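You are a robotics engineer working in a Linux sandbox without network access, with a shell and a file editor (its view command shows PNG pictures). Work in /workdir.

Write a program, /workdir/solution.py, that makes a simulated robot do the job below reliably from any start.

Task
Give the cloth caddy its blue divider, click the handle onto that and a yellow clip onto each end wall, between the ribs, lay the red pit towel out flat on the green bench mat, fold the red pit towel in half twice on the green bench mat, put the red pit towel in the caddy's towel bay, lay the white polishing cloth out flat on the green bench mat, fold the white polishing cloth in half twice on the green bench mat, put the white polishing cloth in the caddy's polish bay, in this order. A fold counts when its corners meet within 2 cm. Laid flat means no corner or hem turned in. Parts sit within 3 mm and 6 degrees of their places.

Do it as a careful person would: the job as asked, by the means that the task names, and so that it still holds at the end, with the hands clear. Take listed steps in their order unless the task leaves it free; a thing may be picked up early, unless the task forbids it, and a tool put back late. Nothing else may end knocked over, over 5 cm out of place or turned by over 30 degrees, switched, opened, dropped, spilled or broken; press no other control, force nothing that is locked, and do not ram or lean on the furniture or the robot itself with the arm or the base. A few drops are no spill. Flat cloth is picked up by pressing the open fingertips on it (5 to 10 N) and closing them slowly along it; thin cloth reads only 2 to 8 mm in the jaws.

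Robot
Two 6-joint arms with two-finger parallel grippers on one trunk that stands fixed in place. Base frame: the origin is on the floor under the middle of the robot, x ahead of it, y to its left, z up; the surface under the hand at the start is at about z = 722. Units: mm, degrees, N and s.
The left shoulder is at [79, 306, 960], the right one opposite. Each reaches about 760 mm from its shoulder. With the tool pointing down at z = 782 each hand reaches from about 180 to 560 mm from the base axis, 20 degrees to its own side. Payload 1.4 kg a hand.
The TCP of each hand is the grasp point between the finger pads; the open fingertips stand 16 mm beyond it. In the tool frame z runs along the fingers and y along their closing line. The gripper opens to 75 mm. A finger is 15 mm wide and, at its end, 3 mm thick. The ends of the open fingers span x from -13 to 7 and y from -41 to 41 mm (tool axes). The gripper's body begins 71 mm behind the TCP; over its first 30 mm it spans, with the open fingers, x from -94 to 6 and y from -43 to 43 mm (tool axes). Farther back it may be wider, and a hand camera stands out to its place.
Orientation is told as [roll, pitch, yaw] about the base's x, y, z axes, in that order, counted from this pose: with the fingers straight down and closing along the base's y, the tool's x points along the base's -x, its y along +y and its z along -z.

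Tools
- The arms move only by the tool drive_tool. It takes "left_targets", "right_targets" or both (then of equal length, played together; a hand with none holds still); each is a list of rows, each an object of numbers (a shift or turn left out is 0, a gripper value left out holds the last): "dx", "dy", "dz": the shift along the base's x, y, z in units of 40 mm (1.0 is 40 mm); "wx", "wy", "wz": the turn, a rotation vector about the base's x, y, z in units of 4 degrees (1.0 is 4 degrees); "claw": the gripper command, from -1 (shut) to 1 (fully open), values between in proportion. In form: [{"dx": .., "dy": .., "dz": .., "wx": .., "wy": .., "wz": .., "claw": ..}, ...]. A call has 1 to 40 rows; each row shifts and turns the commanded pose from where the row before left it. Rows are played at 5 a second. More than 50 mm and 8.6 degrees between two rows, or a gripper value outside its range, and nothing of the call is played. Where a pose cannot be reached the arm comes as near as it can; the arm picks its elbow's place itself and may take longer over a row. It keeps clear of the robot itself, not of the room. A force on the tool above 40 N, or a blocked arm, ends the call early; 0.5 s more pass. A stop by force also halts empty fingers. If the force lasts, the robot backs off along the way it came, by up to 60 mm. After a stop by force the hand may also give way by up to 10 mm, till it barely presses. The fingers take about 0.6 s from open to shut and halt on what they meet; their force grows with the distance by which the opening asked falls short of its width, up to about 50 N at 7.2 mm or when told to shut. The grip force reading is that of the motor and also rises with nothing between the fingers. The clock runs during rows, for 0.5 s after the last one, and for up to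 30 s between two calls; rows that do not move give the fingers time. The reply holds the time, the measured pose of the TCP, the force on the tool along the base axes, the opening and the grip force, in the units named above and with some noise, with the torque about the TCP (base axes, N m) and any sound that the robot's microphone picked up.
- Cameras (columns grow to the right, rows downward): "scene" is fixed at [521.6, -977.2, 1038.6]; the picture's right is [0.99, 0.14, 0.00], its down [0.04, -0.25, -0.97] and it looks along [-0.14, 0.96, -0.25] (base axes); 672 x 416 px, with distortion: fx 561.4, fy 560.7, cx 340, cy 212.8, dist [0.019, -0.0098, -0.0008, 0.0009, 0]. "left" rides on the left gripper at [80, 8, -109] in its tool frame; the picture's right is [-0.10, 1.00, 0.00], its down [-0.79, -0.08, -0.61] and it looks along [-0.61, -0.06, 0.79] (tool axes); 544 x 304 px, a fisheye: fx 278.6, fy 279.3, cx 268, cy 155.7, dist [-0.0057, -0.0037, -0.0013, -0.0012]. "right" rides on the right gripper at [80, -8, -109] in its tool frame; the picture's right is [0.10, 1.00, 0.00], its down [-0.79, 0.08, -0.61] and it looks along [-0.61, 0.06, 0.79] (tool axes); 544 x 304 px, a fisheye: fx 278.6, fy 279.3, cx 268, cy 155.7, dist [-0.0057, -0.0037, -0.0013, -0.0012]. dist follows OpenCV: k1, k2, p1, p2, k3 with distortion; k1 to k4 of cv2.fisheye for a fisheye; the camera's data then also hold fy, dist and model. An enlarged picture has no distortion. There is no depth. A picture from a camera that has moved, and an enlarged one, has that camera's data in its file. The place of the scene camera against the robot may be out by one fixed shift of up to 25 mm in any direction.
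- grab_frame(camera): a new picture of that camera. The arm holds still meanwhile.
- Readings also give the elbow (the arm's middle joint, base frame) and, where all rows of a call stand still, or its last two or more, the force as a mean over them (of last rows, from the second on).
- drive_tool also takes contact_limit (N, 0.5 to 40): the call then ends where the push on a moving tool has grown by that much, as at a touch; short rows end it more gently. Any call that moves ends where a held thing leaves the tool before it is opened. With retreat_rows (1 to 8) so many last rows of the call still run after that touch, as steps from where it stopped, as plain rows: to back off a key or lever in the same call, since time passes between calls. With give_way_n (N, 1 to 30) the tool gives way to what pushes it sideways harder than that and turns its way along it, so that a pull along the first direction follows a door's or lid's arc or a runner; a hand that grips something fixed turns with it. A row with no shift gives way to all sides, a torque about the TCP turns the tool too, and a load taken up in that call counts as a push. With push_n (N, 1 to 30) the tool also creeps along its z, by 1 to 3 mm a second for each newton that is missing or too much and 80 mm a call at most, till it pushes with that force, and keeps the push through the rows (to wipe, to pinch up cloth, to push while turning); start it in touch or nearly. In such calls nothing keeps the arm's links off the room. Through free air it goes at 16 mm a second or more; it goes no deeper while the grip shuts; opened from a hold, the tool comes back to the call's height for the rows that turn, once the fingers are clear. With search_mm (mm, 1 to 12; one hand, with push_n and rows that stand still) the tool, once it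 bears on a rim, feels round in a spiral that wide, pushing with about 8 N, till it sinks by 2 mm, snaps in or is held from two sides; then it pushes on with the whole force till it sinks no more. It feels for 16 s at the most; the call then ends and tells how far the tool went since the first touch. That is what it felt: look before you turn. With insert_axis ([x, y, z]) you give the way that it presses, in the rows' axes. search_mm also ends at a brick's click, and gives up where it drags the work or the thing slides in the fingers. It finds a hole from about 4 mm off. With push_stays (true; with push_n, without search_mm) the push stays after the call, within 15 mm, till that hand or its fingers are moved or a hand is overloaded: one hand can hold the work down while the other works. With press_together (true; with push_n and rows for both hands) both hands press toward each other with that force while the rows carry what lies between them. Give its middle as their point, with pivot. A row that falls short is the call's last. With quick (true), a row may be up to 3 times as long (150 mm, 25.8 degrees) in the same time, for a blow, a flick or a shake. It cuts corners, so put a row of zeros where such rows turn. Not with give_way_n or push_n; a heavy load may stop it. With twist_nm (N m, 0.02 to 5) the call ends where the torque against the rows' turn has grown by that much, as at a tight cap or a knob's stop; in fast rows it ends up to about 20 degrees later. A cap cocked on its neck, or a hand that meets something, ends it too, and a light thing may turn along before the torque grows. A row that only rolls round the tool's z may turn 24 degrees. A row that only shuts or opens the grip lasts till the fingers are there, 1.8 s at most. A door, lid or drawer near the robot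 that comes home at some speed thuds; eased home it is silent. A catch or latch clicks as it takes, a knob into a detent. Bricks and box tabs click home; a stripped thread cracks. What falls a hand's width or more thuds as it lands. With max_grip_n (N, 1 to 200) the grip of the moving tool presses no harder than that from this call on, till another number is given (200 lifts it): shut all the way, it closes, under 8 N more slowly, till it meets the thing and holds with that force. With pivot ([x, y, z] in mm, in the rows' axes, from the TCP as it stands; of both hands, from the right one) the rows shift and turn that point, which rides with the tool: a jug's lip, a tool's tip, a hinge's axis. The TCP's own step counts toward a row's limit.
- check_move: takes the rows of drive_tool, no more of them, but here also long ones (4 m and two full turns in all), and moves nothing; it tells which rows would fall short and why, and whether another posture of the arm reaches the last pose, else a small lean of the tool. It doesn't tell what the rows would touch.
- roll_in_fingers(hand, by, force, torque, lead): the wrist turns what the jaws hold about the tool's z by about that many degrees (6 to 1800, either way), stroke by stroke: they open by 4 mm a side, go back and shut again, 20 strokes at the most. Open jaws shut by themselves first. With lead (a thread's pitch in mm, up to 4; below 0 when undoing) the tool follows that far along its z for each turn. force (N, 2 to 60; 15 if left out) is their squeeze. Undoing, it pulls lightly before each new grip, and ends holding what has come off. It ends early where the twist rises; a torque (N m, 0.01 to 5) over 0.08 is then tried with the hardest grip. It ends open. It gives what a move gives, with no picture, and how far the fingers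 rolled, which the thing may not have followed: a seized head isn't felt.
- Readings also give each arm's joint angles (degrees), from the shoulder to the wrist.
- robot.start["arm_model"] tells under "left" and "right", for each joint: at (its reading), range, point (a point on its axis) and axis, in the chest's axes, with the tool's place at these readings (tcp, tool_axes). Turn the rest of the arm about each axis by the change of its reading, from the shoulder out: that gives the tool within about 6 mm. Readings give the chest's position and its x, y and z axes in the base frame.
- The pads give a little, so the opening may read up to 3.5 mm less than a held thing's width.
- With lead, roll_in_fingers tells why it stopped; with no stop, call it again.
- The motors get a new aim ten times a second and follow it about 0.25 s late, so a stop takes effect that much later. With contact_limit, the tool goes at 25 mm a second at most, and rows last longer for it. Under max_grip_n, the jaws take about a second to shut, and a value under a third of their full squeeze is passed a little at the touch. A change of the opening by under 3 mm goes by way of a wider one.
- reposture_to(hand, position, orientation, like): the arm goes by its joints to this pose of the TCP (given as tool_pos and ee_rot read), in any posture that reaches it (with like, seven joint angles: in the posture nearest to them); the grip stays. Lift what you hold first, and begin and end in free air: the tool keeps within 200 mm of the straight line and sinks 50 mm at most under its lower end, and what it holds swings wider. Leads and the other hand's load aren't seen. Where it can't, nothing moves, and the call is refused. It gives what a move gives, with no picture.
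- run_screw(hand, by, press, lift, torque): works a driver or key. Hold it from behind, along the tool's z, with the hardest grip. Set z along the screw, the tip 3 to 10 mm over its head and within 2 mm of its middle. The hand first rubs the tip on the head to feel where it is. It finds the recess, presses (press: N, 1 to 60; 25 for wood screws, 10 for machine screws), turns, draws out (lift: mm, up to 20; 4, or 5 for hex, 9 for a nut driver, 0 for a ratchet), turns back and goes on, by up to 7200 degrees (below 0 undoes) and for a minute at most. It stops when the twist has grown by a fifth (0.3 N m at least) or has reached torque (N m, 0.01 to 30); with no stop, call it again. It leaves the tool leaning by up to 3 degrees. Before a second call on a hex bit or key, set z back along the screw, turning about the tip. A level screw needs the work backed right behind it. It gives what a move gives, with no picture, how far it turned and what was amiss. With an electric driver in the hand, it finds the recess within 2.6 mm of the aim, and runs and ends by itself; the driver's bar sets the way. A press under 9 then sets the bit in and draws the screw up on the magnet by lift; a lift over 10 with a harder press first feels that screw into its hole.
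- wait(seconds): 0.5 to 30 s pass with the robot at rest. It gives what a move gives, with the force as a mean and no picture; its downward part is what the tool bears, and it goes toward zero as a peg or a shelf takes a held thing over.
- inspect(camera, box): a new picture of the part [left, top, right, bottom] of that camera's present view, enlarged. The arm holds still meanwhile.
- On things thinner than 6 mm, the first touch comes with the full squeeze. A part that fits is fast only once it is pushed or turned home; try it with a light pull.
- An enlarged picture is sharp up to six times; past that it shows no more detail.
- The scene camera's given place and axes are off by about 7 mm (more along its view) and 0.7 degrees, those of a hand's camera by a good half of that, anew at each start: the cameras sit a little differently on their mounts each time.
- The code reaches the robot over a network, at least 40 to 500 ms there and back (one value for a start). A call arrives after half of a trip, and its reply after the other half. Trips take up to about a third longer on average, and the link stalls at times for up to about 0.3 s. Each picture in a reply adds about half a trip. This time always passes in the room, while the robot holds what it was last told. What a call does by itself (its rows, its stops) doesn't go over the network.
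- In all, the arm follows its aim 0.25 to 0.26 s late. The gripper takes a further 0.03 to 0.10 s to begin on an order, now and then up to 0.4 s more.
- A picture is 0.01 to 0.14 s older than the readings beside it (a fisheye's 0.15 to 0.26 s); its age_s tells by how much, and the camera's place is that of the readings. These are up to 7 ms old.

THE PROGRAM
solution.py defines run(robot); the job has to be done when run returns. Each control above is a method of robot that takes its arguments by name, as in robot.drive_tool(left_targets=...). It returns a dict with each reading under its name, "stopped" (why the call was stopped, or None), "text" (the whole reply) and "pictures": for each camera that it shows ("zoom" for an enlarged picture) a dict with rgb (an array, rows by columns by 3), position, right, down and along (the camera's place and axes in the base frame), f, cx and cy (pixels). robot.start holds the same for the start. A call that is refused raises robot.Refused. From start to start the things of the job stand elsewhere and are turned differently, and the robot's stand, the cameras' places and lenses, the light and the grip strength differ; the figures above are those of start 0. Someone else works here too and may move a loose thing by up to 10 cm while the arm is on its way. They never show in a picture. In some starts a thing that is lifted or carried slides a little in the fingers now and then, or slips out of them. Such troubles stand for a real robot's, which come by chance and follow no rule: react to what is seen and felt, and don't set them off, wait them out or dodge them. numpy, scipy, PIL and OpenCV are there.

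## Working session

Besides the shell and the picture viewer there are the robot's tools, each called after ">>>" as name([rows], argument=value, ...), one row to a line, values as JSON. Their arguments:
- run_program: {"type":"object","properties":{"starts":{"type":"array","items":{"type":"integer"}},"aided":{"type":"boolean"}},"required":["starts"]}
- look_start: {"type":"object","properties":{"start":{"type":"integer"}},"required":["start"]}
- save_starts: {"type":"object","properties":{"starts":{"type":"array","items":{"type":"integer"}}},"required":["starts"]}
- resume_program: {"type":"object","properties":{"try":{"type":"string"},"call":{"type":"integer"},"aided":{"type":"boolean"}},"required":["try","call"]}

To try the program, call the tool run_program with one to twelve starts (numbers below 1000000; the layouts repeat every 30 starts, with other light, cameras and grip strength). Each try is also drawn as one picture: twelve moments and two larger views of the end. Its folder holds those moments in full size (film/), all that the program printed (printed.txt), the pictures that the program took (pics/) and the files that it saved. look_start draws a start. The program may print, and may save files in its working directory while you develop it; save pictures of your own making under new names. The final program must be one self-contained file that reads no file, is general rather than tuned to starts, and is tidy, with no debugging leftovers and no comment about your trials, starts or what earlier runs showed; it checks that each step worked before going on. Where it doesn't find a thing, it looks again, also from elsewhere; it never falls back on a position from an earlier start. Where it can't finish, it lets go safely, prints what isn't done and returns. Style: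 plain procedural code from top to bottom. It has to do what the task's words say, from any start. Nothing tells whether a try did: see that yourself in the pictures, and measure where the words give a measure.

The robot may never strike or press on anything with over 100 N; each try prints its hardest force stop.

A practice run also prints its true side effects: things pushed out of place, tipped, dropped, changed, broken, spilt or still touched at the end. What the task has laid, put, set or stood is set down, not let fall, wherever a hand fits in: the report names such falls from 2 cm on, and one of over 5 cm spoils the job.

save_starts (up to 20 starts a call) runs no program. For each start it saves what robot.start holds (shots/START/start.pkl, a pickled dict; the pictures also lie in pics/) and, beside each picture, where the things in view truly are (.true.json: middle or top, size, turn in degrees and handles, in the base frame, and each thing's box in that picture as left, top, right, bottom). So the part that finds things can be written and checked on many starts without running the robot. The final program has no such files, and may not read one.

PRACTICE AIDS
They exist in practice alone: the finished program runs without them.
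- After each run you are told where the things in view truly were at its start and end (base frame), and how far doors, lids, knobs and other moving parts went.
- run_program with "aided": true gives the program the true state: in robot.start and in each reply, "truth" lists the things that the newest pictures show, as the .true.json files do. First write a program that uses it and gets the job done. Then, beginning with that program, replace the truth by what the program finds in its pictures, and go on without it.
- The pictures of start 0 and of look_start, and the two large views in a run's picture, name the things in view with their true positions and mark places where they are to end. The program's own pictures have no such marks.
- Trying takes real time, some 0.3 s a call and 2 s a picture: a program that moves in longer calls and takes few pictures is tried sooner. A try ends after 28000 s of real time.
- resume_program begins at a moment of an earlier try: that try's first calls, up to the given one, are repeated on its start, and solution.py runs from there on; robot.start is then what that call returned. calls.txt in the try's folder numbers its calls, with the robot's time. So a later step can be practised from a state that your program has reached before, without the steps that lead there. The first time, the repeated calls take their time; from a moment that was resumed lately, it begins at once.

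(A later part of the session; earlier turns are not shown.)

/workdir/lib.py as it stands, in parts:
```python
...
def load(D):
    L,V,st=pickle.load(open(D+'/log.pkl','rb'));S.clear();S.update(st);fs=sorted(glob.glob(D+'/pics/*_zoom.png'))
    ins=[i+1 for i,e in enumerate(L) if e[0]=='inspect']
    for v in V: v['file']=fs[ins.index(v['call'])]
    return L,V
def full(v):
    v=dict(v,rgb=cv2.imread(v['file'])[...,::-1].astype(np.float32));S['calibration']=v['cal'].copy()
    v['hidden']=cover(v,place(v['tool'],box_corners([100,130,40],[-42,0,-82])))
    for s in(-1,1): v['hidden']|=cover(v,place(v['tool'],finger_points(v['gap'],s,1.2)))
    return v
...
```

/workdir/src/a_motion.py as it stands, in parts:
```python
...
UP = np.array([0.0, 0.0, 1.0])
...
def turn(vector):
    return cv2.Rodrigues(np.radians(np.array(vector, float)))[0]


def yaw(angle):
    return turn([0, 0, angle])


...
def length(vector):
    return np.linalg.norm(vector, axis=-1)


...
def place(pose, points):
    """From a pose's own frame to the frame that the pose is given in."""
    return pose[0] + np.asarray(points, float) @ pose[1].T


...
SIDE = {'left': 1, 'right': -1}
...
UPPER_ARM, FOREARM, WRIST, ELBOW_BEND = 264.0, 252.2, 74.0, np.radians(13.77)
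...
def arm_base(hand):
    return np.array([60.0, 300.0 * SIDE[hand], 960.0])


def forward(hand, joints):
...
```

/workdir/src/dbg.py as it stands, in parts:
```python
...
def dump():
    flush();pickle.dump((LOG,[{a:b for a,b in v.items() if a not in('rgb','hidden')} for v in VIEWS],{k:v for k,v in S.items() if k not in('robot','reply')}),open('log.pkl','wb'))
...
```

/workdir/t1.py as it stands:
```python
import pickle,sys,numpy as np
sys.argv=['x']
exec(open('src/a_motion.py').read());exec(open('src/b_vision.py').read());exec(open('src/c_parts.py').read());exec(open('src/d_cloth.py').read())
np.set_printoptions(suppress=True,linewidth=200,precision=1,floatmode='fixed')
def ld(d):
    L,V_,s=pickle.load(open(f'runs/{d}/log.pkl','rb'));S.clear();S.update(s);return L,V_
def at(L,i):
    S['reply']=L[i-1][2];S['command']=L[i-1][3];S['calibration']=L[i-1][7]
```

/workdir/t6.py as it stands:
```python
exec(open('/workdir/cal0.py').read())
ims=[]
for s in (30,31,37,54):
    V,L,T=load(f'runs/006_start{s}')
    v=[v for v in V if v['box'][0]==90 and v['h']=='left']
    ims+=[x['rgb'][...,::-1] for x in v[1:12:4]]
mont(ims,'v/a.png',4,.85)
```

```bash
cd /workdir; cat > t3.py <<'E'
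exec(open('t1.py').read())
import glob,re
sh=np.r_[0,.15,np.linspace(.3,1,38)]
D=[]
for f in glob.glob('runs/010*/coll.pkl'):
  for n,(a,b,t) in enumerate(pickle.load(open(f,'rb'))):
    m=sorted((int(r),w,h) for h,r,w in re.findall(r'(left|right) hand would fall short: [^(]*\(row (\d+): ([^;]*);',t))
    if 'REFUSED' in t: continue
    q=lambda i:{h:a[h]+(b[h]-a[h])*np.interp(i,np.arange(1,41),sh) for h in SIDE}
    if not m: D.append(('free',None,[q(i) for i in range(4,41,4)],None,n%6))
    elif m[0][0]>3: r,w,h=m[0];D.append((w[-9:],h,[q(i) for i in range(r-2,2,-4)],q(r),n%6))
pickle.dump(D,open('coll.pkl','wb'))
from collections import Counter
print(Counter((d[0],d[1]) for d in D))
def pts(hand,j):
    sw,s,e,w=np.radians(j[:4]);out=np.array([np.cos(sw),np.sin(sw),0]);P=[arm_base(hand)+20*out]
    for l,a in((264,s),(252.2,s+e-ELBOW_BEND),(74,s+e+w)): P.append(P[-1]+l*(out*np.sin(a)+UP*np.cos(a)))
    return np.array(P+[forward(hand,j)[0]])
for h in SIDE:
  for d in [d for d in D if 'body' in d[0] and d[1]==h and (h=='right' or d[4]==5)][:24]: print(h,d[4],d[3][h].round().astype(int),pts(h,d[3][h])[1:].round().astype(int).tolist())
E
python3 t3.py
```

```text
Counter({('free', None): 661, ("ot's body", 'left'): 241, ('other arm', 'right'): 144, ('other arm', 'left'): 131, ("ot's body", 'right'): 35})
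left 5 [-49  34 119  11  87 -43] [[170, 174, 1179], [279, 49, 990], [293, 33, 919], [288, 7, 749]]
left 5 [-60  54  78  41  79 -53] [[178, 97, 1114], [289, -93, 992], [294, -101, 918], [287, -97, 746]]
left 5 [-63  34 110  14 107  42] [[136, 150, 1178], [223, -23, 1016], [236, -47, 947], [233, -86, 780]]
left 5 [-63  43 100  35  93  -6] [[151, 123, 1154], [241, -52, 997], [242, -55, 923], [213, -29, 756]]
left 5 [-55  25 108  44 112 -45] [[135, 192, 1199], [260, 11, 1077], [263, 7, 1003], [174, -26, 860]]
left 5 [-59  28 118  23 106  53] [[136, 176, 1192], [233, 17, 1022], [240, 6, 949], [233, -5, 778]]
left 5 [-60  21 113  38  99  -6] [[117, 199, 1206], [225, 10, 1078], [230, 1, 1005], [195, 5, 837]]
left 5 [-69  38 120  11  61   6] [[127, 129, 1167], [180, -6, 961], [185, -19, 888], [257, 27, 739]]
left 5 [-65  52  82  44  93 -25] [[156, 92, 1121], [248, -105, 994], [249, -108, 920], [211, -88, 754]]
left 5 [-64  39  95  26  69 -42] [[142, 133, 1165], [238, -63, 1039], [250, -87, 970], [290, -99, 803]]
left 5 [-70  39  88  58  78 -55] [[123, 125, 1165], [202, -93, 1064], [200, -87, 990], [187, -49, 823]]
left 5 [-72  63  55  58  91  28] [[140, 58, 1080], [216, -174, 1017], [218, -179, 943], [226, -148, 774]]
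left 5 [-60  41 111   6 106 -12] [[156, 132, 1159], [238, -13, 970], [252, -36, 901], [212, -80, 739]]
left 5 [-69  45  80  62  91  51] [[134, 108, 1148], [218, -111, 1056], [215, -103, 983], [228, -48, 820]]
left 5 [-57  19 131  10  93 -15] [[119, 210, 1209], [213, 65, 1026], [226, 45, 956], [218, 22, 785]]
left 5 [-61  40 103  39  93 -98] [[152, 133, 1162], [247, -38, 1003], [245, -36, 929], [200, -61, 765]]
left 5 [-71  48  97   1  91  24] [[132, 97, 1137], [195, -82, 970], [208, -120, 909], [242, -170, 748]]
left 5 [-66  55  67  58 100  67] [[156, 85, 1112], [254, -134, 1032], [254, -133, 958], [258, -112, 787]]
left 5 [-69  27  97  50  95  43] [[109, 169, 1195], [192, -52, 1108], [195, -59, 1034], [204, -40, 863]]
left 5 [-76  66  66  38  54  15] [[123, 47, 1069], [176, -169, 951], [179, -182, 878], [280, -138, 745]]
left 5 [-64  49  81  24  73 -47] [[154, 103, 1134], [252, -103, 1024], [266, -132, 958], [302, -167, 794]]
left 5 [-66  49  82  29  68 -38] [[151, 99, 1132], [242, -104, 1013], [252, -126, 943], [296, -129, 777]]
left 5 [-72  52  77  55  83 -70] [[131, 85, 1124], [203, -132, 1018], [201, -128, 944], [173, -109, 775]]
left 5 [-64  38  84  64  94 -90] [[141, 138, 1169], [247, -78, 1093], [244, -71, 1019], [186, -82, 857]]
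right 3 [ 16   3 154  23  90  66] [[91, -291, 1224], [237, -250, 1022], [237, -249, 948], [209, -214, 782]]
right 3 [-37  34 140  25  75  36] [[195, -400, 1178], [261, -450, 940], [242, -435, 870], [214, -329, 737]]
right 3 [ 53 -16 152  19  94   2] [[28, -342, 1214], [156, -171, 1080], [175, -146, 1013], [200, -127, 844]]
right 4 [ 36  26 141  28 117  25] [[170, -221, 1197], [261, -155, 972], [246, -166, 900], [216, -260, 759]]
right 4 [-22  20 139  35  68 -43] [[164, -343, 1207], [294, -396, 998], [277, -389, 927], [221, -330, 775]]
right 4 [ -2  17 149   7  95  32] [[158, -303, 1212], [275, -307, 989], [284, -308, 916], [269, -300, 744]]
right 4 [ 12   7 144  43  90  60] [[110, -289, 1222], [279, -253, 1039], [262, -257, 967], [195, -231, 811]]
right 4 [ 54  27 131  16  86 -73] [[144, -186, 1194], [231, -68, 989], [236, -61, 916], [264, -75, 747]]
right 3 [ 62  21 141  -4 105 -55] [[115, -198, 1206], [176, -83, 990], [189, -59, 922], [274, -68, 772]]
right 4 [ 57  56  92  57 117  28] [[191, -101, 1108], [291, 51, 933], [274, 25, 866], [265, -91, 739]]
right 3 [ 27  12 146  11  93  45] [[128, -266, 1218], [259, -200, 1012], [271, -194, 940], [261, -173, 769]]
right 3 [ 29  36 126  43 113  45] [[214, -214, 1172], [327, -151, 956], [299, -166, 889], [229, -246, 754]]
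right 3 [ 44  35 117  31  96  44] [[185, -180, 1175], [304, -65, 985], [300, -69, 911], [260, -89, 745]]
right 3 [ 46  26 127  52 103 -62] [[155, -202, 1197], [268, -85, 1005], [246, -107, 938], [242, -220, 807]]
right 3 [ 60  24 126  23 100 -72] [[124, -189, 1201], [212, -39, 1018], [216, -31, 945], [280, -62, 788]]
right 4 [   9  -23  142   74   83 -103] [[-22, -313, 1203], [219, -276, 1138], [203, -278, 1065], [179, -304, 897]]
right 3 [ 21  15 152  19  90  50] [[143, -268, 1215], [249, -226, 990], [242, -229, 916], [188, -215, 754]]
right 4 [ 20   8 156 -13  93   3] [[113, -281, 1221], [230, -240, 1002], [264, -228, 937], [307, -220, 771]]
right 3 [ 47  31 124  28  91  44] [[166, -188, 1187], [276, -72, 992], [274, -75, 918], [228, -84, 753]]
right 3 [ 23   2 153   0 115   6] [[87, -288, 1224], [232, -226, 1027], [260, -214, 960], [309, -266, 803]]
right 4 [ -16   38  129   55   75 -101] [[238, -349, 1167], [345, -379, 941], [297, -366, 886], [190, -335, 755]]
right 3 [ 60   3 139  31 115  19] [[76, -272, 1224], [176, -101, 1068], [181, -93, 994], [219, -140, 833]]
right 3 [ 31  22 152  17 105 -63] [[163, -238, 1204], [236, -194, 967], [224, -201, 894], [225, -296, 750]]
right 3 [ 49  31 127  33  89 -79] [[163, -181, 1185], [257, -71, 979], [247, -83, 906], [250, -142, 745]]
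```

```bash
cd /workdir; cat > t4.py <<'E'
exec(open('t1.py').read())
D=pickle.load(open('coll.pkl','rb'))
def pts(hand,j):
    sw,s,e,w=np.radians(j[:4]);out=np.array([np.cos(sw),np.sin(sw),0]);P=[arm_base(hand)+20*out]
    for l,a in((264,s),(252.2,s+e-ELBOW_BEND),(74,s+e+w)): P.append(P[-1]+l*(out*np.sin(a)+UP*np.cos(a)))
    return np.array(P+list(place(forward(hand,j),[[0,0,0],[89,0,-121],[-44,0,-92]])))
im=np.full((900,1600,3),255,np.uint8)
def put(h,j,c,r):
    P=pts(h,j)*[1,SIDE[h],1]
    for k,i in enumerate((1,2,4,5)): cv2.circle(im,(int(k*400+200-P[i,1]*.5),int(420-P[i,0]*.9)),r,c,-1)
    cv2.circle(im,(int(200+j[0]*SIDE[h]*2),int(800-j[1]*3)),r,c,-1)
    for k,i in enumerate((2,4,5)): cv2.circle(im,(int(400+k*400+min(length(P[i,:2]),500)*.7),int(880-(P[i,2]-720)*.8)),r,c,-1)
for d in D:
    for q in d[2]:
        for h in SIDE: put(h,q[h],(0,200,0),1)
for d in D:
    if 'body' in d[0]: put(d[1],d[3][d[1]],(255,0,0) if d[1]=='right' else (0,0,255) if d[4]==5 else (200,0,200),2)
cv2.imwrite('v/a.png',im)
E
python3 t4.py
```

```text
(no output)
```

View /workdir/v/a.png

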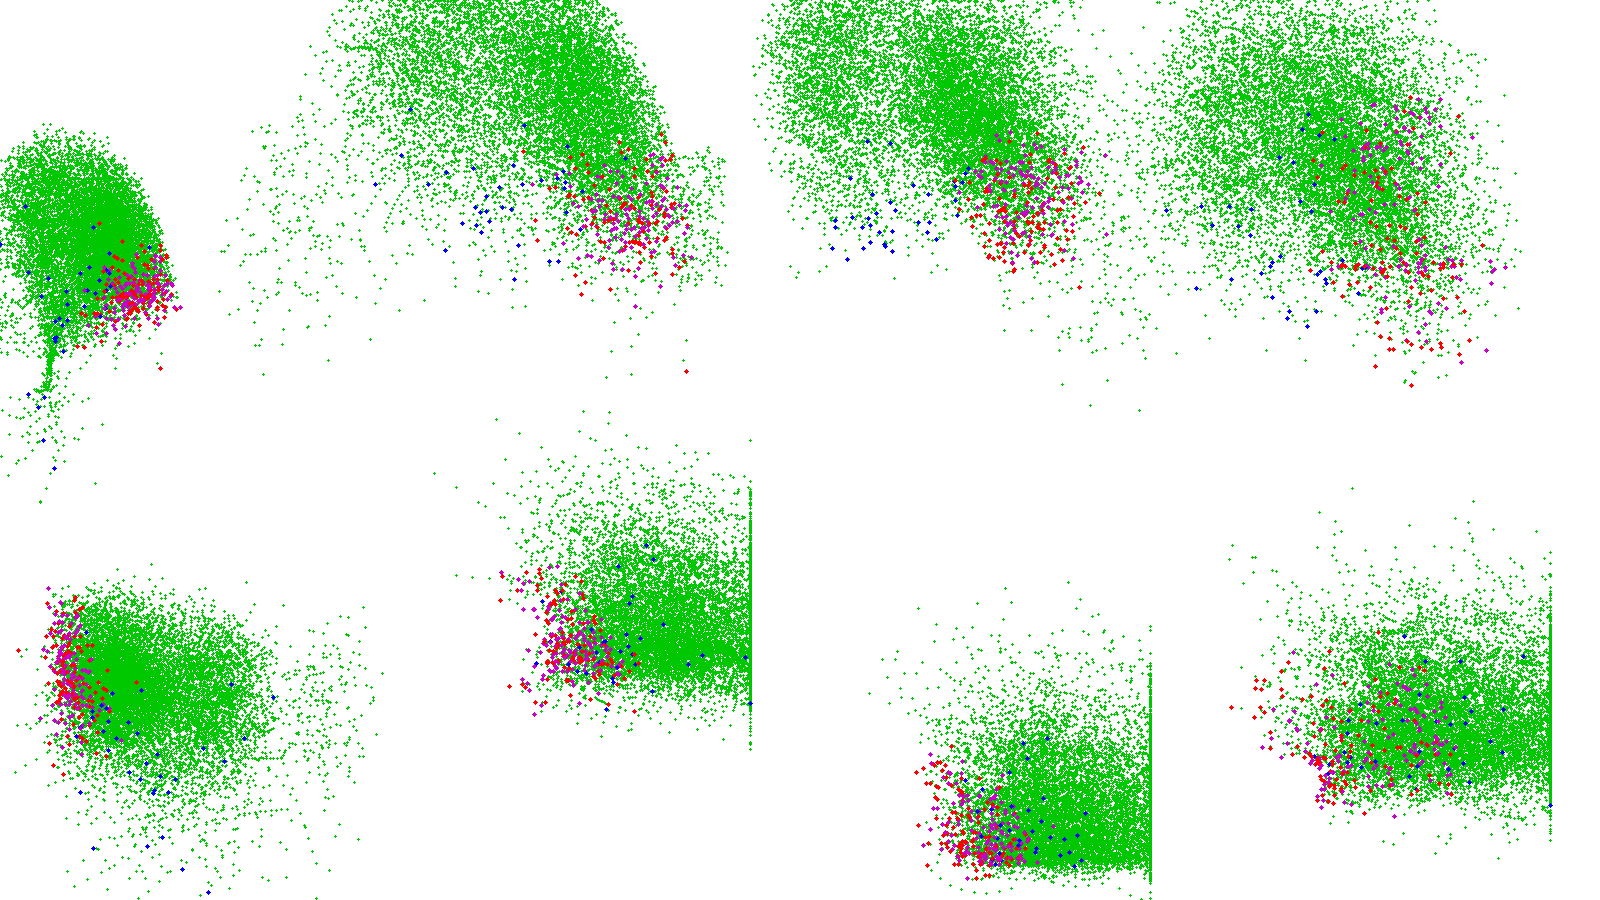

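```bash
cd /workdir; cat > t4.py <<'E'
exec(open('t1.py').read())
from scipy.optimize import least_squares
D=pickle.load(open('coll.pkl','rb'))
def pts(hand,j):
    sw,s,e,w=np.radians(j[:4]);out=np.array([np.cos(sw),np.sin(sw),0]);P=[arm_base(hand)+20*out]
    for l,a in((264,s),(252.2,s+e-ELBOW_BEND),(74,s+e+w)): P.append(P[-1]+l*(out*np.sin(a)+UP*np.cos(a)))
    p,R=forward(hand,j);return np.array(P+[p]+list(R.T))
B=np.array([pts(d[1],d[3][d[1]])*[1,SIDE[d[1]],1] for d in D if 'body' in d[0]])
F=np.array([pts(h,q[h])*[1,SIDE[h],1] for d in D for q in d[2] for h in SIDE]);F=np.unique(F,axis=0);F=F[F[:,4,0]<380]
print(len(B),len(F))
im=np.full((1000,1800,3),255,np.uint8)
cam=lambda P:P[:,4]+89*P[:,5]-121*P[:,7]
B2=B[cam(B)[:,0]>200]
for P,c,r in((F,(0,200,0),1),(B2,(0,0,255),2)):
  for k,X in enumerate((P[:,3],P[:,4]-44*P[:,5]-90*P[:,7],P[:,4]-44*P[:,5]+16*P[:,7],P[:,4]-100*P[:,5]-50*P[:,7],P[:,4]-170*P[:,5]-110*P[:,7],(P[:,1]+P[:,2])/2)):
    for x in X:
        cv2.circle(im,(int(k*300+min(x[0],400)*.7),int(250-x[1]*.7)),r,c,-1)
        if abs(x[1])<150: cv2.circle(im,(int(k*300+min(x[0],400)*.7),int(980-(x[2]-720)*.9)),r,c,-1)
cv2.imwrite('v/a.png',im)
E
python3 t4.py; python3 -c "
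import cv2,numpy as np
a=cv2.imread('v/a.png');b=cv2.imread('runs/009_start18/film/'+sorted(__import__('os').listdir('runs/009_start18/film'))[7]);print(b.shape)
b=cv2.resize(b,None,fx=900/b.shape[1],fy=900/b.shape[1]);c=np.zeros((b.shape[0],1800,3),np.uint8);c[:,:900]=b;s=cv2.imread('runs/009_start18/pics/000_scene.png');c[:416,900:900+672]=s;cv2.imwrite('v/a.png',np.vstack([a,c]))"
```

```text
276 7464
(400, 640, 3)
```

View /workdir/v/a.png

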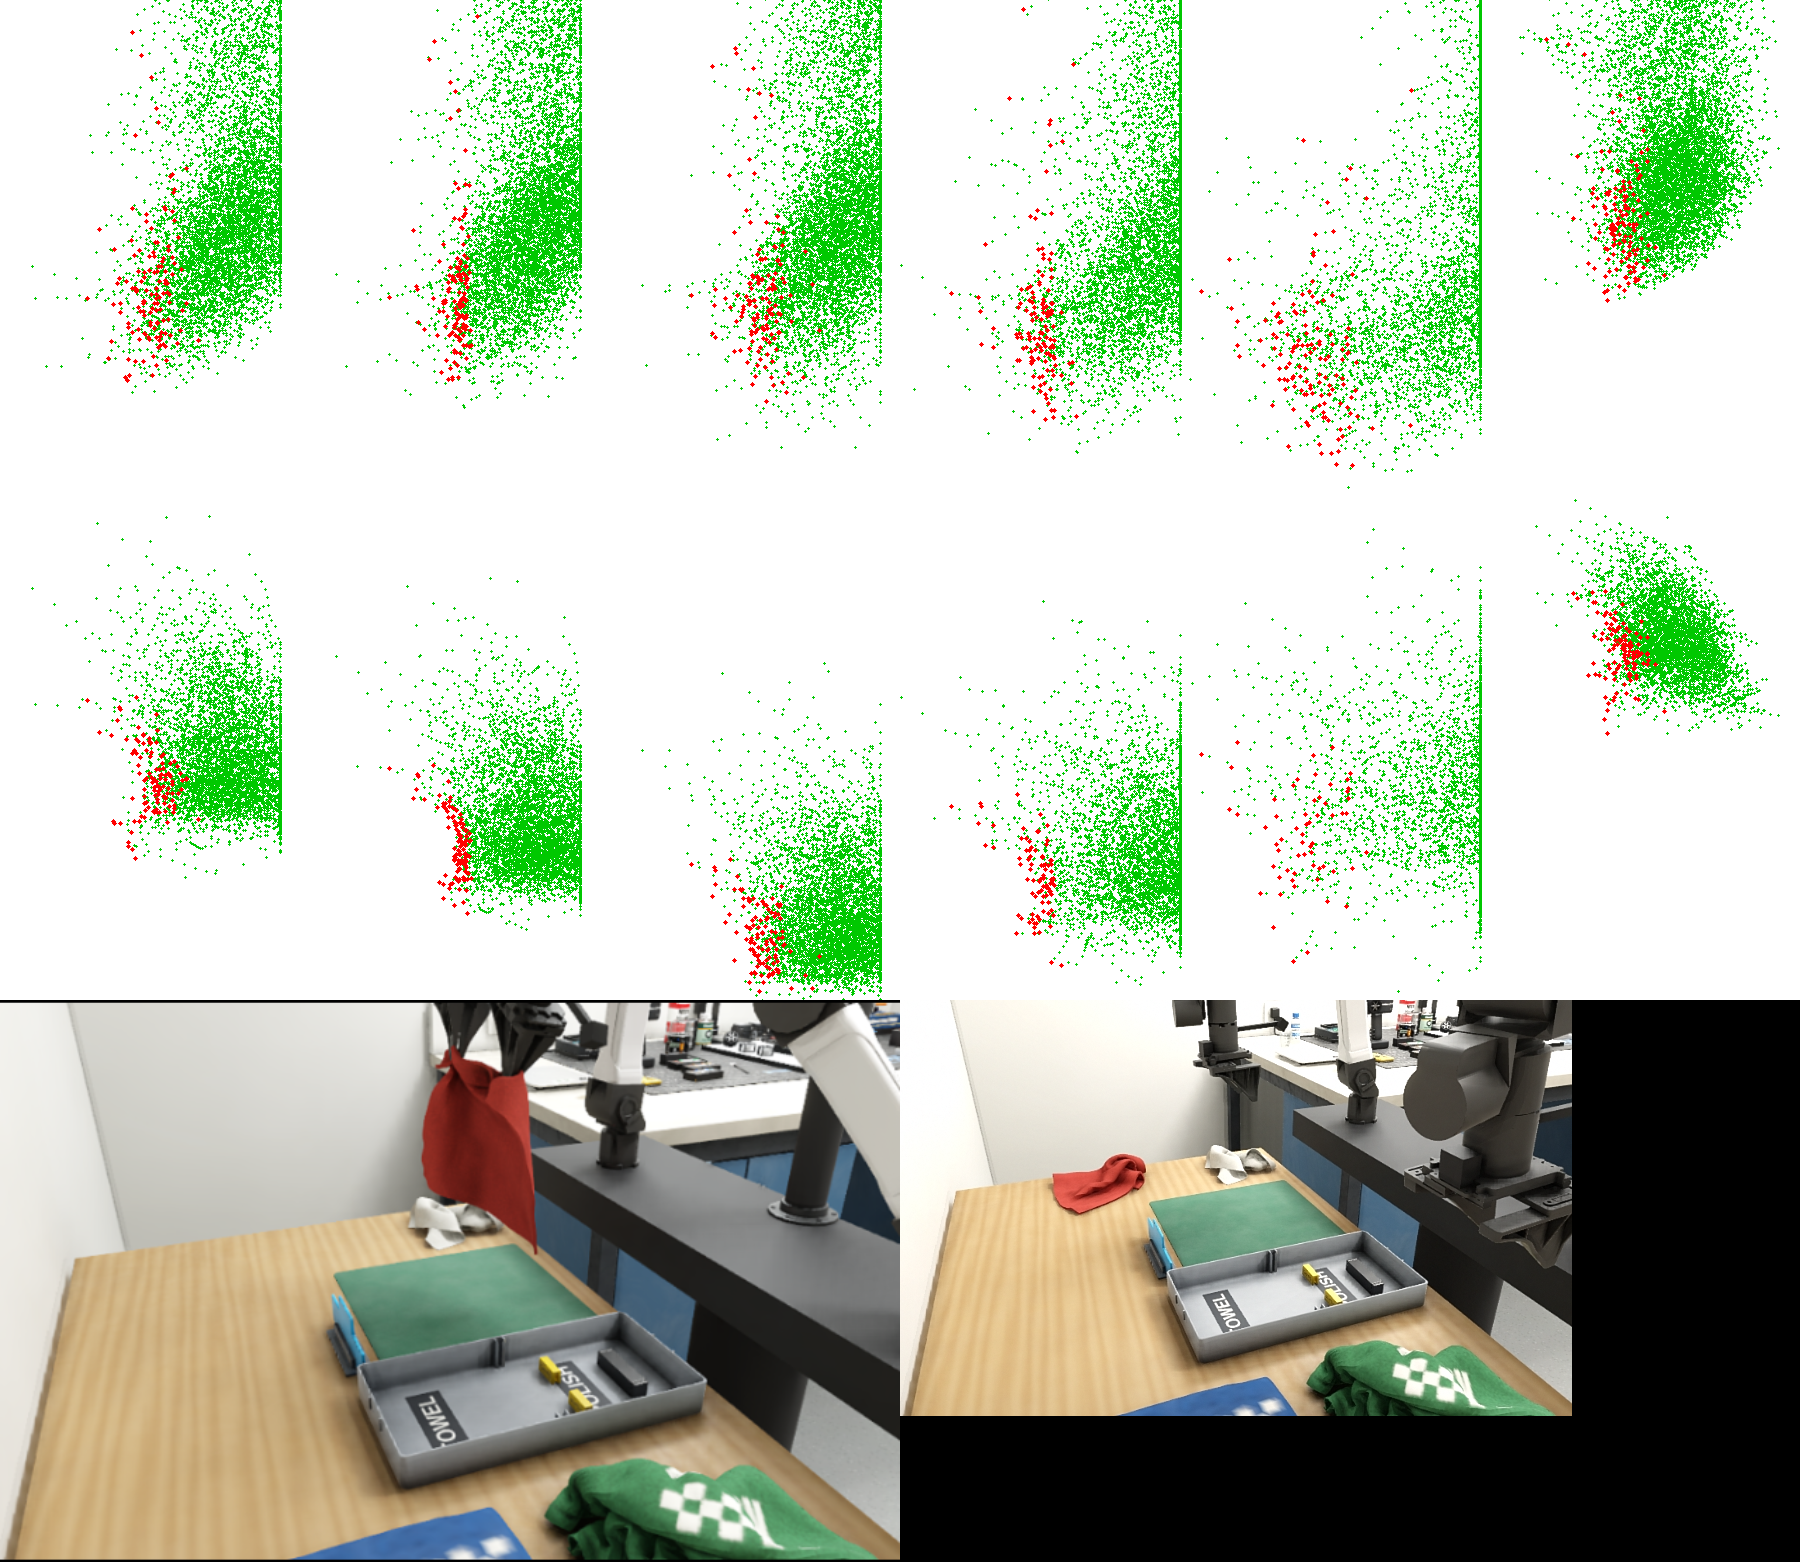

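```bash
cd /workdir; cat > t4.py <<'E'
exec(open('t1.py').read())
from scipy.optimize import least_squares
D=pickle.load(open('coll.pkl','rb'))
def pts(hand,j):
    sw,s,e,w=np.radians(j[:4]);out=np.array([np.cos(sw),np.sin(sw),0]);P=[arm_base(hand)+20*out]
    for l,a in((264,s),(252.2,s+e-ELBOW_BEND),(74,s+e+w)): P.append(P[-1]+l*(out*np.sin(a)+UP*np.cos(a)))
    p,R=forward(hand,j);return np.array(P+[p]+list(R.T*np.array([1,SIDE[hand],1])[:,None]))
two=lambda q:[pts(h,q[h]) for h in SIDE]
def edge(d):  # 1.2 rows before the first short one
    return {h:d[3][h]+.6*(d[2][0][h]-d[3][h]) for h in SIDE}
B=np.array([pts(d[1],edge(d)[d[1]]) for d in D if 'body' in d[0] and d[2]])
A=np.array([two(edge(d)) for d in D if 'other' in d[0] and d[2]])
F=np.array([two(q) for d in D for q in d[2]])
def balls(P,x):
    H=x[:20].reshape(5,4);c=[P[:,4]+h[:3]@P[:,5:8] for h in H];r=list(H[:,3])
    c+=[P[:,2]];r+=[x[20]]
    for s in(0,.2,.4,.6,.8): c.append(P[:,1]+s*(P[:,2]-P[:,1]));r.append(np.interp(s,[0,.4,.8],x[21:24]))
    for s in(.2,.4,.6,.8): c.append(P[:,0]+s*(P[:,1]-P[:,0]));r.append(x[24])
    return np.stack(c,1),np.array(r)
def body(P,x,arg=False):
    c,r=balls(P,x);b=np.stack([c[...,0]-x[25],np.abs(c[...,1])-x[26],np.abs(c[...,2]-x[27])-x[28]],-1)
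    d=np.c_[(length(np.maximum(b,0))-r)[:,:5],length(c[...,:2]-[x[30],0])-x[29]-r]
    return d.argmin(1) if arg else d.min(1)
def arms(P,x,arg=False):
    a,r=balls(P[:,0],x);b,_=balls(P[:,1],x);d=(length(a[:,:,None]-b[:,None])-r-r[:,None]).reshape(len(P),-1)
    return [tuple(sorted(divmod(int(i),len(r)))) for i in d.argmin(1)] if arg else d.min(1)
x0=np.array([-44,0,-85,90, 89,0,-121,35, -44,0,-166,60, -10,0,-15,40, -44,0,-130,60, 55, 65,60,50,55, 140,420,865,40, 50,0.])
x=x0.copy()
for it in range(3):
    Fa=F[arms(F,x)<50];Fb=F.reshape(-1,8,3);Fb=Fb[body(Fb,x)<40]
    f=lambda x:np.r_[body(B,x),arms(A,x),np.minimum(arms(Fa,x),0),np.minimum(body(Fb,x),0),(x-x0)*.1]
    x=least_squares(f,x,loss='soft_l1',f_scale=3).x
    print(x);pc=[2,10,25,50,75,90,98]
    print('body',np.percentile(body(B,x),pc),'arms',np.percentile(arms(A,x),pc),'free',np.sort(arms(F,x))[:40:5],np.sort(body(F.reshape(-1,8,3),x))[:40:5])
from collections import Counter
print(Counter(body(B,x,1).tolist()),Counter(arms(A,x,1)))
print([(round(d),k) for d,k in zip(arms(A,x),arms(A,x,1)) if d>14])
E
time python3 t4.py
```

```text
[ -96.5  -91.6  -59.8   -0.2  174.4    1.4  -64.0    0.0  -92.0   35.6 -165.7   28.5   -8.2  -82.5   73.8    0.1  -28.8  -22.5 -132.4   46.6   66.6   68.1   25.4   -5.0   57.4  147.8  420.1  816.6
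   99.8   25.7  -45.2]
body [-11.3  -0.1  -0.0  -0.0   0.2   2.2  16.0] arms [-24.1 -11.6  -2.9   5.5  17.1  31.7  46.5] free [-33.4 -25.0 -20.4 -15.8 -14.2 -13.5 -13.2 -11.2] [-15.9  -7.3  -1.8  -1.8  -1.3  -1.3  -0.5  -0.1]
[ -96.5  -91.6  -59.8   -0.2  174.4    1.4  -64.0    0.0  -92.0   35.6 -165.7   28.5   -8.2  -82.5   73.8    0.1  -28.8  -22.5 -132.4   46.6   66.6   68.1   25.4   -5.0   57.4  147.8  420.1  816.6
   99.8   25.7  -45.2]
body [-11.3  -0.1  -0.0  -0.0   0.2   2.2  16.0] arms [-24.1 -11.6  -2.9   5.5  17.1  31.7  46.5] free [-33.4 -25.0 -20.4 -15.8 -14.2 -13.5 -13.2 -11.2] [-15.9  -7.3  -1.8  -1.8  -1.3  -1.3  -0.5  -0.1]
[ -96.5  -91.6  -59.8   -0.2  174.4    1.4  -64.0    0.0  -92.0   35.6 -165.7   28.5   -8.2  -82.5   73.8    0.1  -28.8  -22.5 -132.4   46.6   66.6   68.1   25.4   -5.0   57.4  147.8  420.1  816.6
   99.8   25.7  -45.2]
body [-11.3  -0.1  -0.0  -0.0   0.2   2.2  16.0] arms [-24.1 -11.6  -2.9   5.5  17.1  31.7  46.5] free [-33.4 -25.0 -20.4 -15.8 -14.2 -13.5 -13.2 -11.2] [-15.9  -7.3  -1.8  -1.8  -1.3  -1.3  -0.5  -0.1]
Counter({1: 115, 0: 106, 3: 29, 4: 21, 2: 5}) Counter({(5, 5): 57, (2, 5): 50, (4, 5): 32, (0, 4): 25, (2, 4): 23, (1, 4): 15, (4, 4): 12, (0, 5): 12, (0, 2): 8, (5, 6): 6, (1, 2): 5, (2, 2): 5, (2, 7): 3, (1, 5): 3, (5, 7): 3, (3, 4): 3, (2, 12): 2, (5, 8): 2, (2, 6): 2, (3, 5): 2, (5, 14): 1, (1, 3): 1, (0, 1): 1, (4, 11): 1})
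[(19, (1, 4)), (20, (5, 14)), (24, (2, 7)), (19, (4, 5)), (33, (0, 4)), (19, (5, 5)), (62, (2, 7)), (26, (0, 2)), (16, (4, 5)), (39, (0, 5)), (16, (5, 5)), (40, (1, 4)), (32, (2, 5)), (41, (1, 4)), (20, (1, 3)), (22, (0, 4)), (47, (2, 5)), (19, (5, 5)), (19, (5, 5)), (19, (2, 4)), (24, (5, 6)), (41, (1, 2)), (54, (4, 5)), (18, (2, 4)), (38, (0, 1)), (20, (5, 5)), (26, (5, 5)), (33, (5, 5)), (37, (5, 5)), (48, (2, 4)), (32, (4, 5)), (15, (5, 5)), (39, (1, 2)), (15, (2, 5)), (27, (2, 6)), (16, (0, 4)), (45, (4, 5)), (42, (4, 5)), (14, (2, 5)), (33, (2, 5)), (17, (2, 6)), (14, (5, 5)), (17, (5, 5)), (31, (0, 5)), (36, (2, 4)), (19, (2, 5)), (33, (0, 5)), (21, (5, 5)), (15, (2, 5)), (14, (2, 5)), (17, (2, 2)), (29, (0, 2)), (25, (1, 4)), (48, (2, 5)), (26, (4, 5)), (15, (4, 5)), (24, (0, 4)), (25, (4, 4)), (46, (2, 5)), (21, (0, 4)), (31, (4, 5)), (17, (4, 5)), (19, (1, 4)), (30, (4, 5)), (34, (2, 7)), (19, (2, 5)), (27, (1, 2)), (22, (2, 12)), (57, (1, 4)), (18, (4, 5)), (36, (1, 4)), (24, (0, 4)), (15, (4, 11)), (36, (2, 4)), (29, (0, 4)), (28, (4, 5)), (15, (4, 5)), (18, (4, 4)), (29, (3, 5)), (15, (4, 5)), (21, (2, 5)), (15, (2, 5)), (35, (0, 4)), (19, (0, 4)), (32, (1, 5))]
real	1m7.647s
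user	1m14.651s
sys	0m0.586s
```

```bash
cd /workdir; python3 - <<'E'
s=open('t4.py').read()
s=s.replace("(length(np.maximum(b,0))-r)","(length(np.maximum(b,0))+np.minimum(b.max(-1),0)-r)")
s=s[:s.index('x=x0.copy()')]+'''
from collections import Counter
pc=[2,10,25,50,75,90,98]
x=x0.copy();Fb=np.unique(F.reshape(-1,8,3),axis=0);Fb=Fb[body(Fb,x)<40]
x=least_squares(lambda x:np.r_[body(B,x),np.minimum(body(Fb,x),0),(x-x0)*.1],x,loss='soft_l1',f_scale=3,max_nfev=40).x
print(x,'body',np.percentile(body(B,x),pc),np.sort(body(Fb,x))[:40:5],Counter(body(B,x,1).tolist()))
x0[:20]=[-44,0,-85,70, 89,0,-121,35, -44,0,-166,60, -10,0,-15,40, -44,0,-130,60]
x=x0.copy();Fa=F[arms(F,x)<60]
x=least_squares(lambda x:np.r_[arms(A,x),np.minimum(arms(Fa,x),0),(x-x0)*.1],x,loss='soft_l1',f_scale=3,max_nfev=40).x
print(x,'arms',np.percentile(arms(A,x),pc),np.sort(arms(Fa,x))[:40:5],Counter(arms(A,x,1)))
# segment model
def seg(P,names):
    out=[]
    for a,b in names: out.append(P[:,a,None]+np.linspace(0,1,15)[:,None]*(P[:,b]-P[:,a])[:,None])
    return np.stack(out,1)
for names in([(0,1),(1,2),(2,4)],[(0,1),(1,3),(3,4)],[(0,1),(1,2),(2,3),(3,4)]):
    f=lambda P:length(seg(P[:,0],names)[:,:,None,:,None]-seg(P[:,1],names)[:,None,:,None]).min((3,4))
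    print(names,np.percentile(f(A).min((1,2)),pc));print(np.sort(f(Fa),0)[3])
'''
open('t4.py','w').write(s)
E
time python3 t4.py
```

```text
[ -48.1   -3.7  -69.9   57.3   72.0    9.0 -116.2   18.8  -32.2    9.3 -161.1   38.6  -10.6  -22.7   -6.6   20.2  -47.1   -3.5  -90.8   43.8   51.6   65.0   53.2   43.2   55.0  176.1  404.0  822.0
   29.4   22.4  -25.6] body [-10.2  -5.9  -2.4   1.2   5.4  10.4  19.1] [-19.8 -12.4  -6.9  -5.9  -4.6  -3.9  -3.5  -3.1] Counter({0: 145, 1: 78, 3: 47, 2: 6})
[ -83.5  -39.4  -37.2    3.0  142.4   -4.3 -115.0  -13.0  -46.4   -2.1 -179.1   68.2   -7.9  -16.4  -22.7   25.2  -69.2   28.8 -137.7   39.3   61.6   80.2   21.0   13.5   53.6  140.0  420.0  865.0
   40.0   50.0    0.0] arms [-20.9 -11.6  -4.3   4.1  14.1  27.7  44.4] [-30.6 -18.9 -13.8 -13.0 -10.3  -8.9  -8.4  -7.9] Counter({(2, 2): 70, (2, 5): 50, (2, 4): 35, (1, 2): 22, (4, 5): 14, (0, 2): 12, (2, 3): 11, (2, 6): 8, (5, 5): 7, (1, 4): 7, (0, 4): 7, (5, 6): 6, (1, 5): 4, (3, 4): 4, (5, 7): 3, (0, 3): 3, (3, 3): 2, (4, 4): 2, (3, 5): 2, (5, 9): 1, (2, 11): 1, (4, 12): 1, (2, 12): 1, (0, 5): 1})
[(0, 1), (1, 2), (2, 4)] [ 55.1  88.1 122.5 137.7 153.2 166.4 201.9]
[[282.1 166.9 166.9]
 [119.5  76.9 103.6]
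 [119.5  78.3  54.6]]
[(0, 1), (1, 3), (3, 4)] [ 54.5  90.9 123.5 140.5 154.5 170.2 213.6]
[[282.1 193.9 204.5]
 [143.1  86.8 102.1]
 [135.8  87.6  56.0]]
[(0, 1), (1, 2), (2, 3), (3, 4)] [ 54.5  86.9 120.4 133.1 146.6 162.1 201.0]
[[282.1 166.9 166.9 204.5]
 [119.5  76.9 104.8 121.6]
 [119.5  78.3 111.3 102.1]
 [135.8 105.5 100.2  56.0]]
real	0m24.671s
user	0m29.851s
sys	0m0.572s
```

```bash
cd /workdir; cat > t5.py <<'E'
exec(open('t1.py').read())
from collections import Counter
D=pickle.load(open('coll.pkl','rb'))
def frames(hand,j):
    R0=yaw(j[0]);p=arm_base(hand)+20*R0[:,0];out=[]
    for l,a in((264,j[1]),(252.2,j[1]+j[2]-13.77),(74,j[1]+j[2]+j[3])):
        R=R0@turn([0,a,0]);p=p+l*R[:,2];out.append(np.c_[R,p])
    p,R=forward(hand,j);return np.array(out+[np.c_[R,p]])
two=lambda q:[frames(h,q[h]) for h in SIDE]
edge=lambda d:{h:d[3][h]+.6*(d[2][0][h]-d[3][h]) for h in SIDE}
A=np.array([two(edge(d)) for d in D if 'other' in d[0] and d[2]])
F=np.array([two(q) for d in D for q in d[2]])
def fit(init,seed=0):
    link=np.array([b[0] for b in init]);x=np.array([b[1:] for b in init],float);x0=x.copy()
    def dist(P):
        M=P[:,:,link];c=np.einsum('nhkij,kj->nhki',M[...,:3],x[:,:3])+M[...,3]
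        v=c[:,0,:,None]-c[:,1,None];n=length(v);return n-x[:,3]-x[:,3,None],v/n[...,None],M
    Fa=F[dist(F)[0].min((1,2))<55];P=np.r_[A,Fa];isb=np.arange(len(P))<len(A);m=0;s=0
    for it in range(500):
        T=max(1.5,12*(1-it/300));d,u,M=dist(P);dm=d.min((1,2));w=np.exp(-(d-dm[:,None,None])/T);w/=w.sum((1,2),keepdims=True)
        g=np.clip(np.where(isb,dm,np.minimum(dm,0)),-8,12);w*=g[:,None,None]
        G=np.c_[np.einsum('nki,nkij->kj',(w[...,None]*u).sum(2),M[:,0,...,:3])-np.einsum('nki,nkij->kj',(w[...,None]*u).sum(1),M[:,1,...,:3]),-w.sum((0,1))-w.sum((0,2))]+.03*(x-x0)
        m=.8*m+.2*G;s=.95*s+.05*G*G;x-=max(.1,1-it/450)*m/(np.sqrt(s)+2)
    d=dist(A)[0];print(np.percentile(d.min((1,2)),[2,10,25,50,75,90,98]),np.sort(dist(Fa)[0].min((1,2)))[:40:5])
    c=Counter(k for i in d.reshape(len(d),-1).argmin(1) for k in divmod(int(i),len(x)))
    for k in range(len(x)): print(link[k],x[k],c[k])
fit([(0,0,0,0,60),(0,0,0,-90,45),(0,0,0,-180,45),(1,0,0,-170,40),(1,0,0,-85,40),(1,0,25,0,45),(1,0,-25,0,45),(2,25,0,0,45),(2,-25,0,0,45),(2,0,25,0,45),(2,0,-25,0,45),
 (3,-44,0,-130,45),(3,-70,25,-90,30),(3,-70,-25,-90,30),(3,-15,25,-90,30),(3,-15,-25,-90,30),(3,89,0,-121,25),(3,-20,0,-40,35),(3,0,0,0,25)])
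E
time python3 t5.py
```

```text
[-9.2 -5.2 -2.3  0.6  3.3  6.5 11.6] [-8.8 -5.5 -4.3 -3.5 -2.9 -2.7 -2.4 -2.0]
0 [ -5.1 -13.4  27.0  78.2] 3
0 [  12.2   -6.6 -101.0   52.0] 2
0 [   4.7   -0.6 -198.9   45.3] 2
1 [ -35.5   27.1 -208.6   51.6] 13
1 [-35.8   6.2 -81.0  38.3] 8
1 [-2.8 -2.4 -4.1 52.4] 62
1 [29.4 -0.6 28.3 43.3] 31
2 [ 25.4 -16.0  -9.2  32.9] 10
2 [-66.9  -2.1  -3.9  37.3] 228
2 [ -6.9  14.9 -29.6  26.3] 6
2 [-11.1  -5.6  13.4  29.8] 12
3 [ -30.2    1.4 -113.6   21.2] 9
3 [-88.3  56.1 -77.4  12.0] 34
3 [-95.0 -47.4 -57.5  13.0] 40
3 [ -7.3  69.0 -59.2   5.2] 16
3 [-20.2 -61.4 -74.8  11.4] 11
3 [  89.6   -3.0 -126.5   10.3] 41
3 [-34.7  53.8 -17.9   8.7] 8
3 [ -4.5 -22.5   2.5  18.7] 12
real	0m22.615s
user	0m22.192s
sys	0m0.380s
```

```bash
cd /workdir; python3 - <<'E'
s=open('t5.py').read()
s=s[:s.index('fit([(0')]+'''
M=[(0,0,0,10,70),(0,0,0,-100,52),(1,-35,0,-200,58),(1,-35,0,-140,42),(1,-35,0,-80,40),(1,0,0,0,54),(1,29,0,28,43),(2,-67,0,-4,38),(2,-25,0,0,38),(2,20,0,-10,40),
(3,-44,0,-110,36),(3,-90,50,-68,15),(3,-90,-50,-68,15),(3,-80,0,-76,22),(3,-12,63,-66,11),(3,-12,-63,-66,11),(3,84,0,-124,17),(3,40,0,-112,12),(3,-35,45,-22,14),(3,-35,-45,-22,14),(3,-4,0,-4,36)]
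M=np.array(M,float);link=M[:,0].astype(int);x=M[:,1:]
def cen(P): Q=P[...,link,:,:];return np.einsum('...kij,kj->...ki',Q[...,:3],x[:,:3])+Q[...,3]
def dist(P): c=cen(P);return (length(c[:,0,:,None]-c[:,1,None])-x[:,3]-x[:,3,None]).min((1,2))
pc=[0,2,10,25,50,75,90,98,100]
print(np.percentile(dist(A),pc),np.sort(dist(F))[:60:5])
B=cen(np.array([frames(d[1],edge(d)[d[1]]) for d in D if 'body' in d[0] and d[2]]));Fb=cen(np.unique(F.reshape(-1,4,3,4),axis=0));Fb=Fb[Fb[...,0].min(1)<260]
from scipy.optimize import least_squares
def body(c,p,arg=0):
    b=np.stack([c[...,0]-p[0],np.abs(c[...,1])-p[1],np.abs(c[...,2]-p[2])-p[3]],-1)
    d=np.c_[length(np.maximum(b,0))+np.minimum(b.max(-1),0)-x[:,3],length(c[...,:2]-[p[5],0])-p[4]-x[:,3]]
    return d.argmin(1) if arg else d.min(1)
p0=np.array([150,420,830,70,50,0.])
p=least_squares(lambda p:np.r_[body(B,p),np.minimum(body(Fb,p),0),.05*(p-p0)],p0,loss='soft_l1',f_scale=3).x
print(p,np.percentile(body(B,p),pc),np.sort(body(Fb,p))[:60:5])
for k in set(body(B,p,1)): i=body(B,p,1)==k;print(k,i.sum(),np.percentile(body(B,p)[i],[10,50,90]))
'''
open('t6.py','w').write(s)
E
python3 t6.py
```

```text
[-32.8 -25.2 -12.6  -8.8  -3.6   1.2   5.1  13.4  17.8] [-40.5 -27.3 -24.4 -22.3 -19.6 -17.4 -15.9 -13.7 -11.9 -11.4 -10.7 -10.0]
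[162.3 419.4 831.7  29.5  21.9 -27.5] [-22.7 -12.4  -5.5  -2.1   1.0   5.6   8.6  12.5  28.0] [-29.8 -13.0  -9.4  -5.8  -4.3  -3.2  -2.9  -2.3  -1.6  -1.3  -1.1  -0.7]
9 10 [-11.0  -4.9  -0.5]
11 8 [0.8 2.6 4.6]
12 75 [-2.9  1.1  7.5]
14 6 [-5.3  2.7  9.5]
15 40 [-6.5 -0.6  7.2]
16 73 [-2.8  1.2  8.4]
17 5 [-1.8  0.9  5.3]
18 3 [-3.2 -1.5  2.9]
19 18 [-4.5  2.4 10.5]
20 38 [-12.6   1.8  10.7]
```

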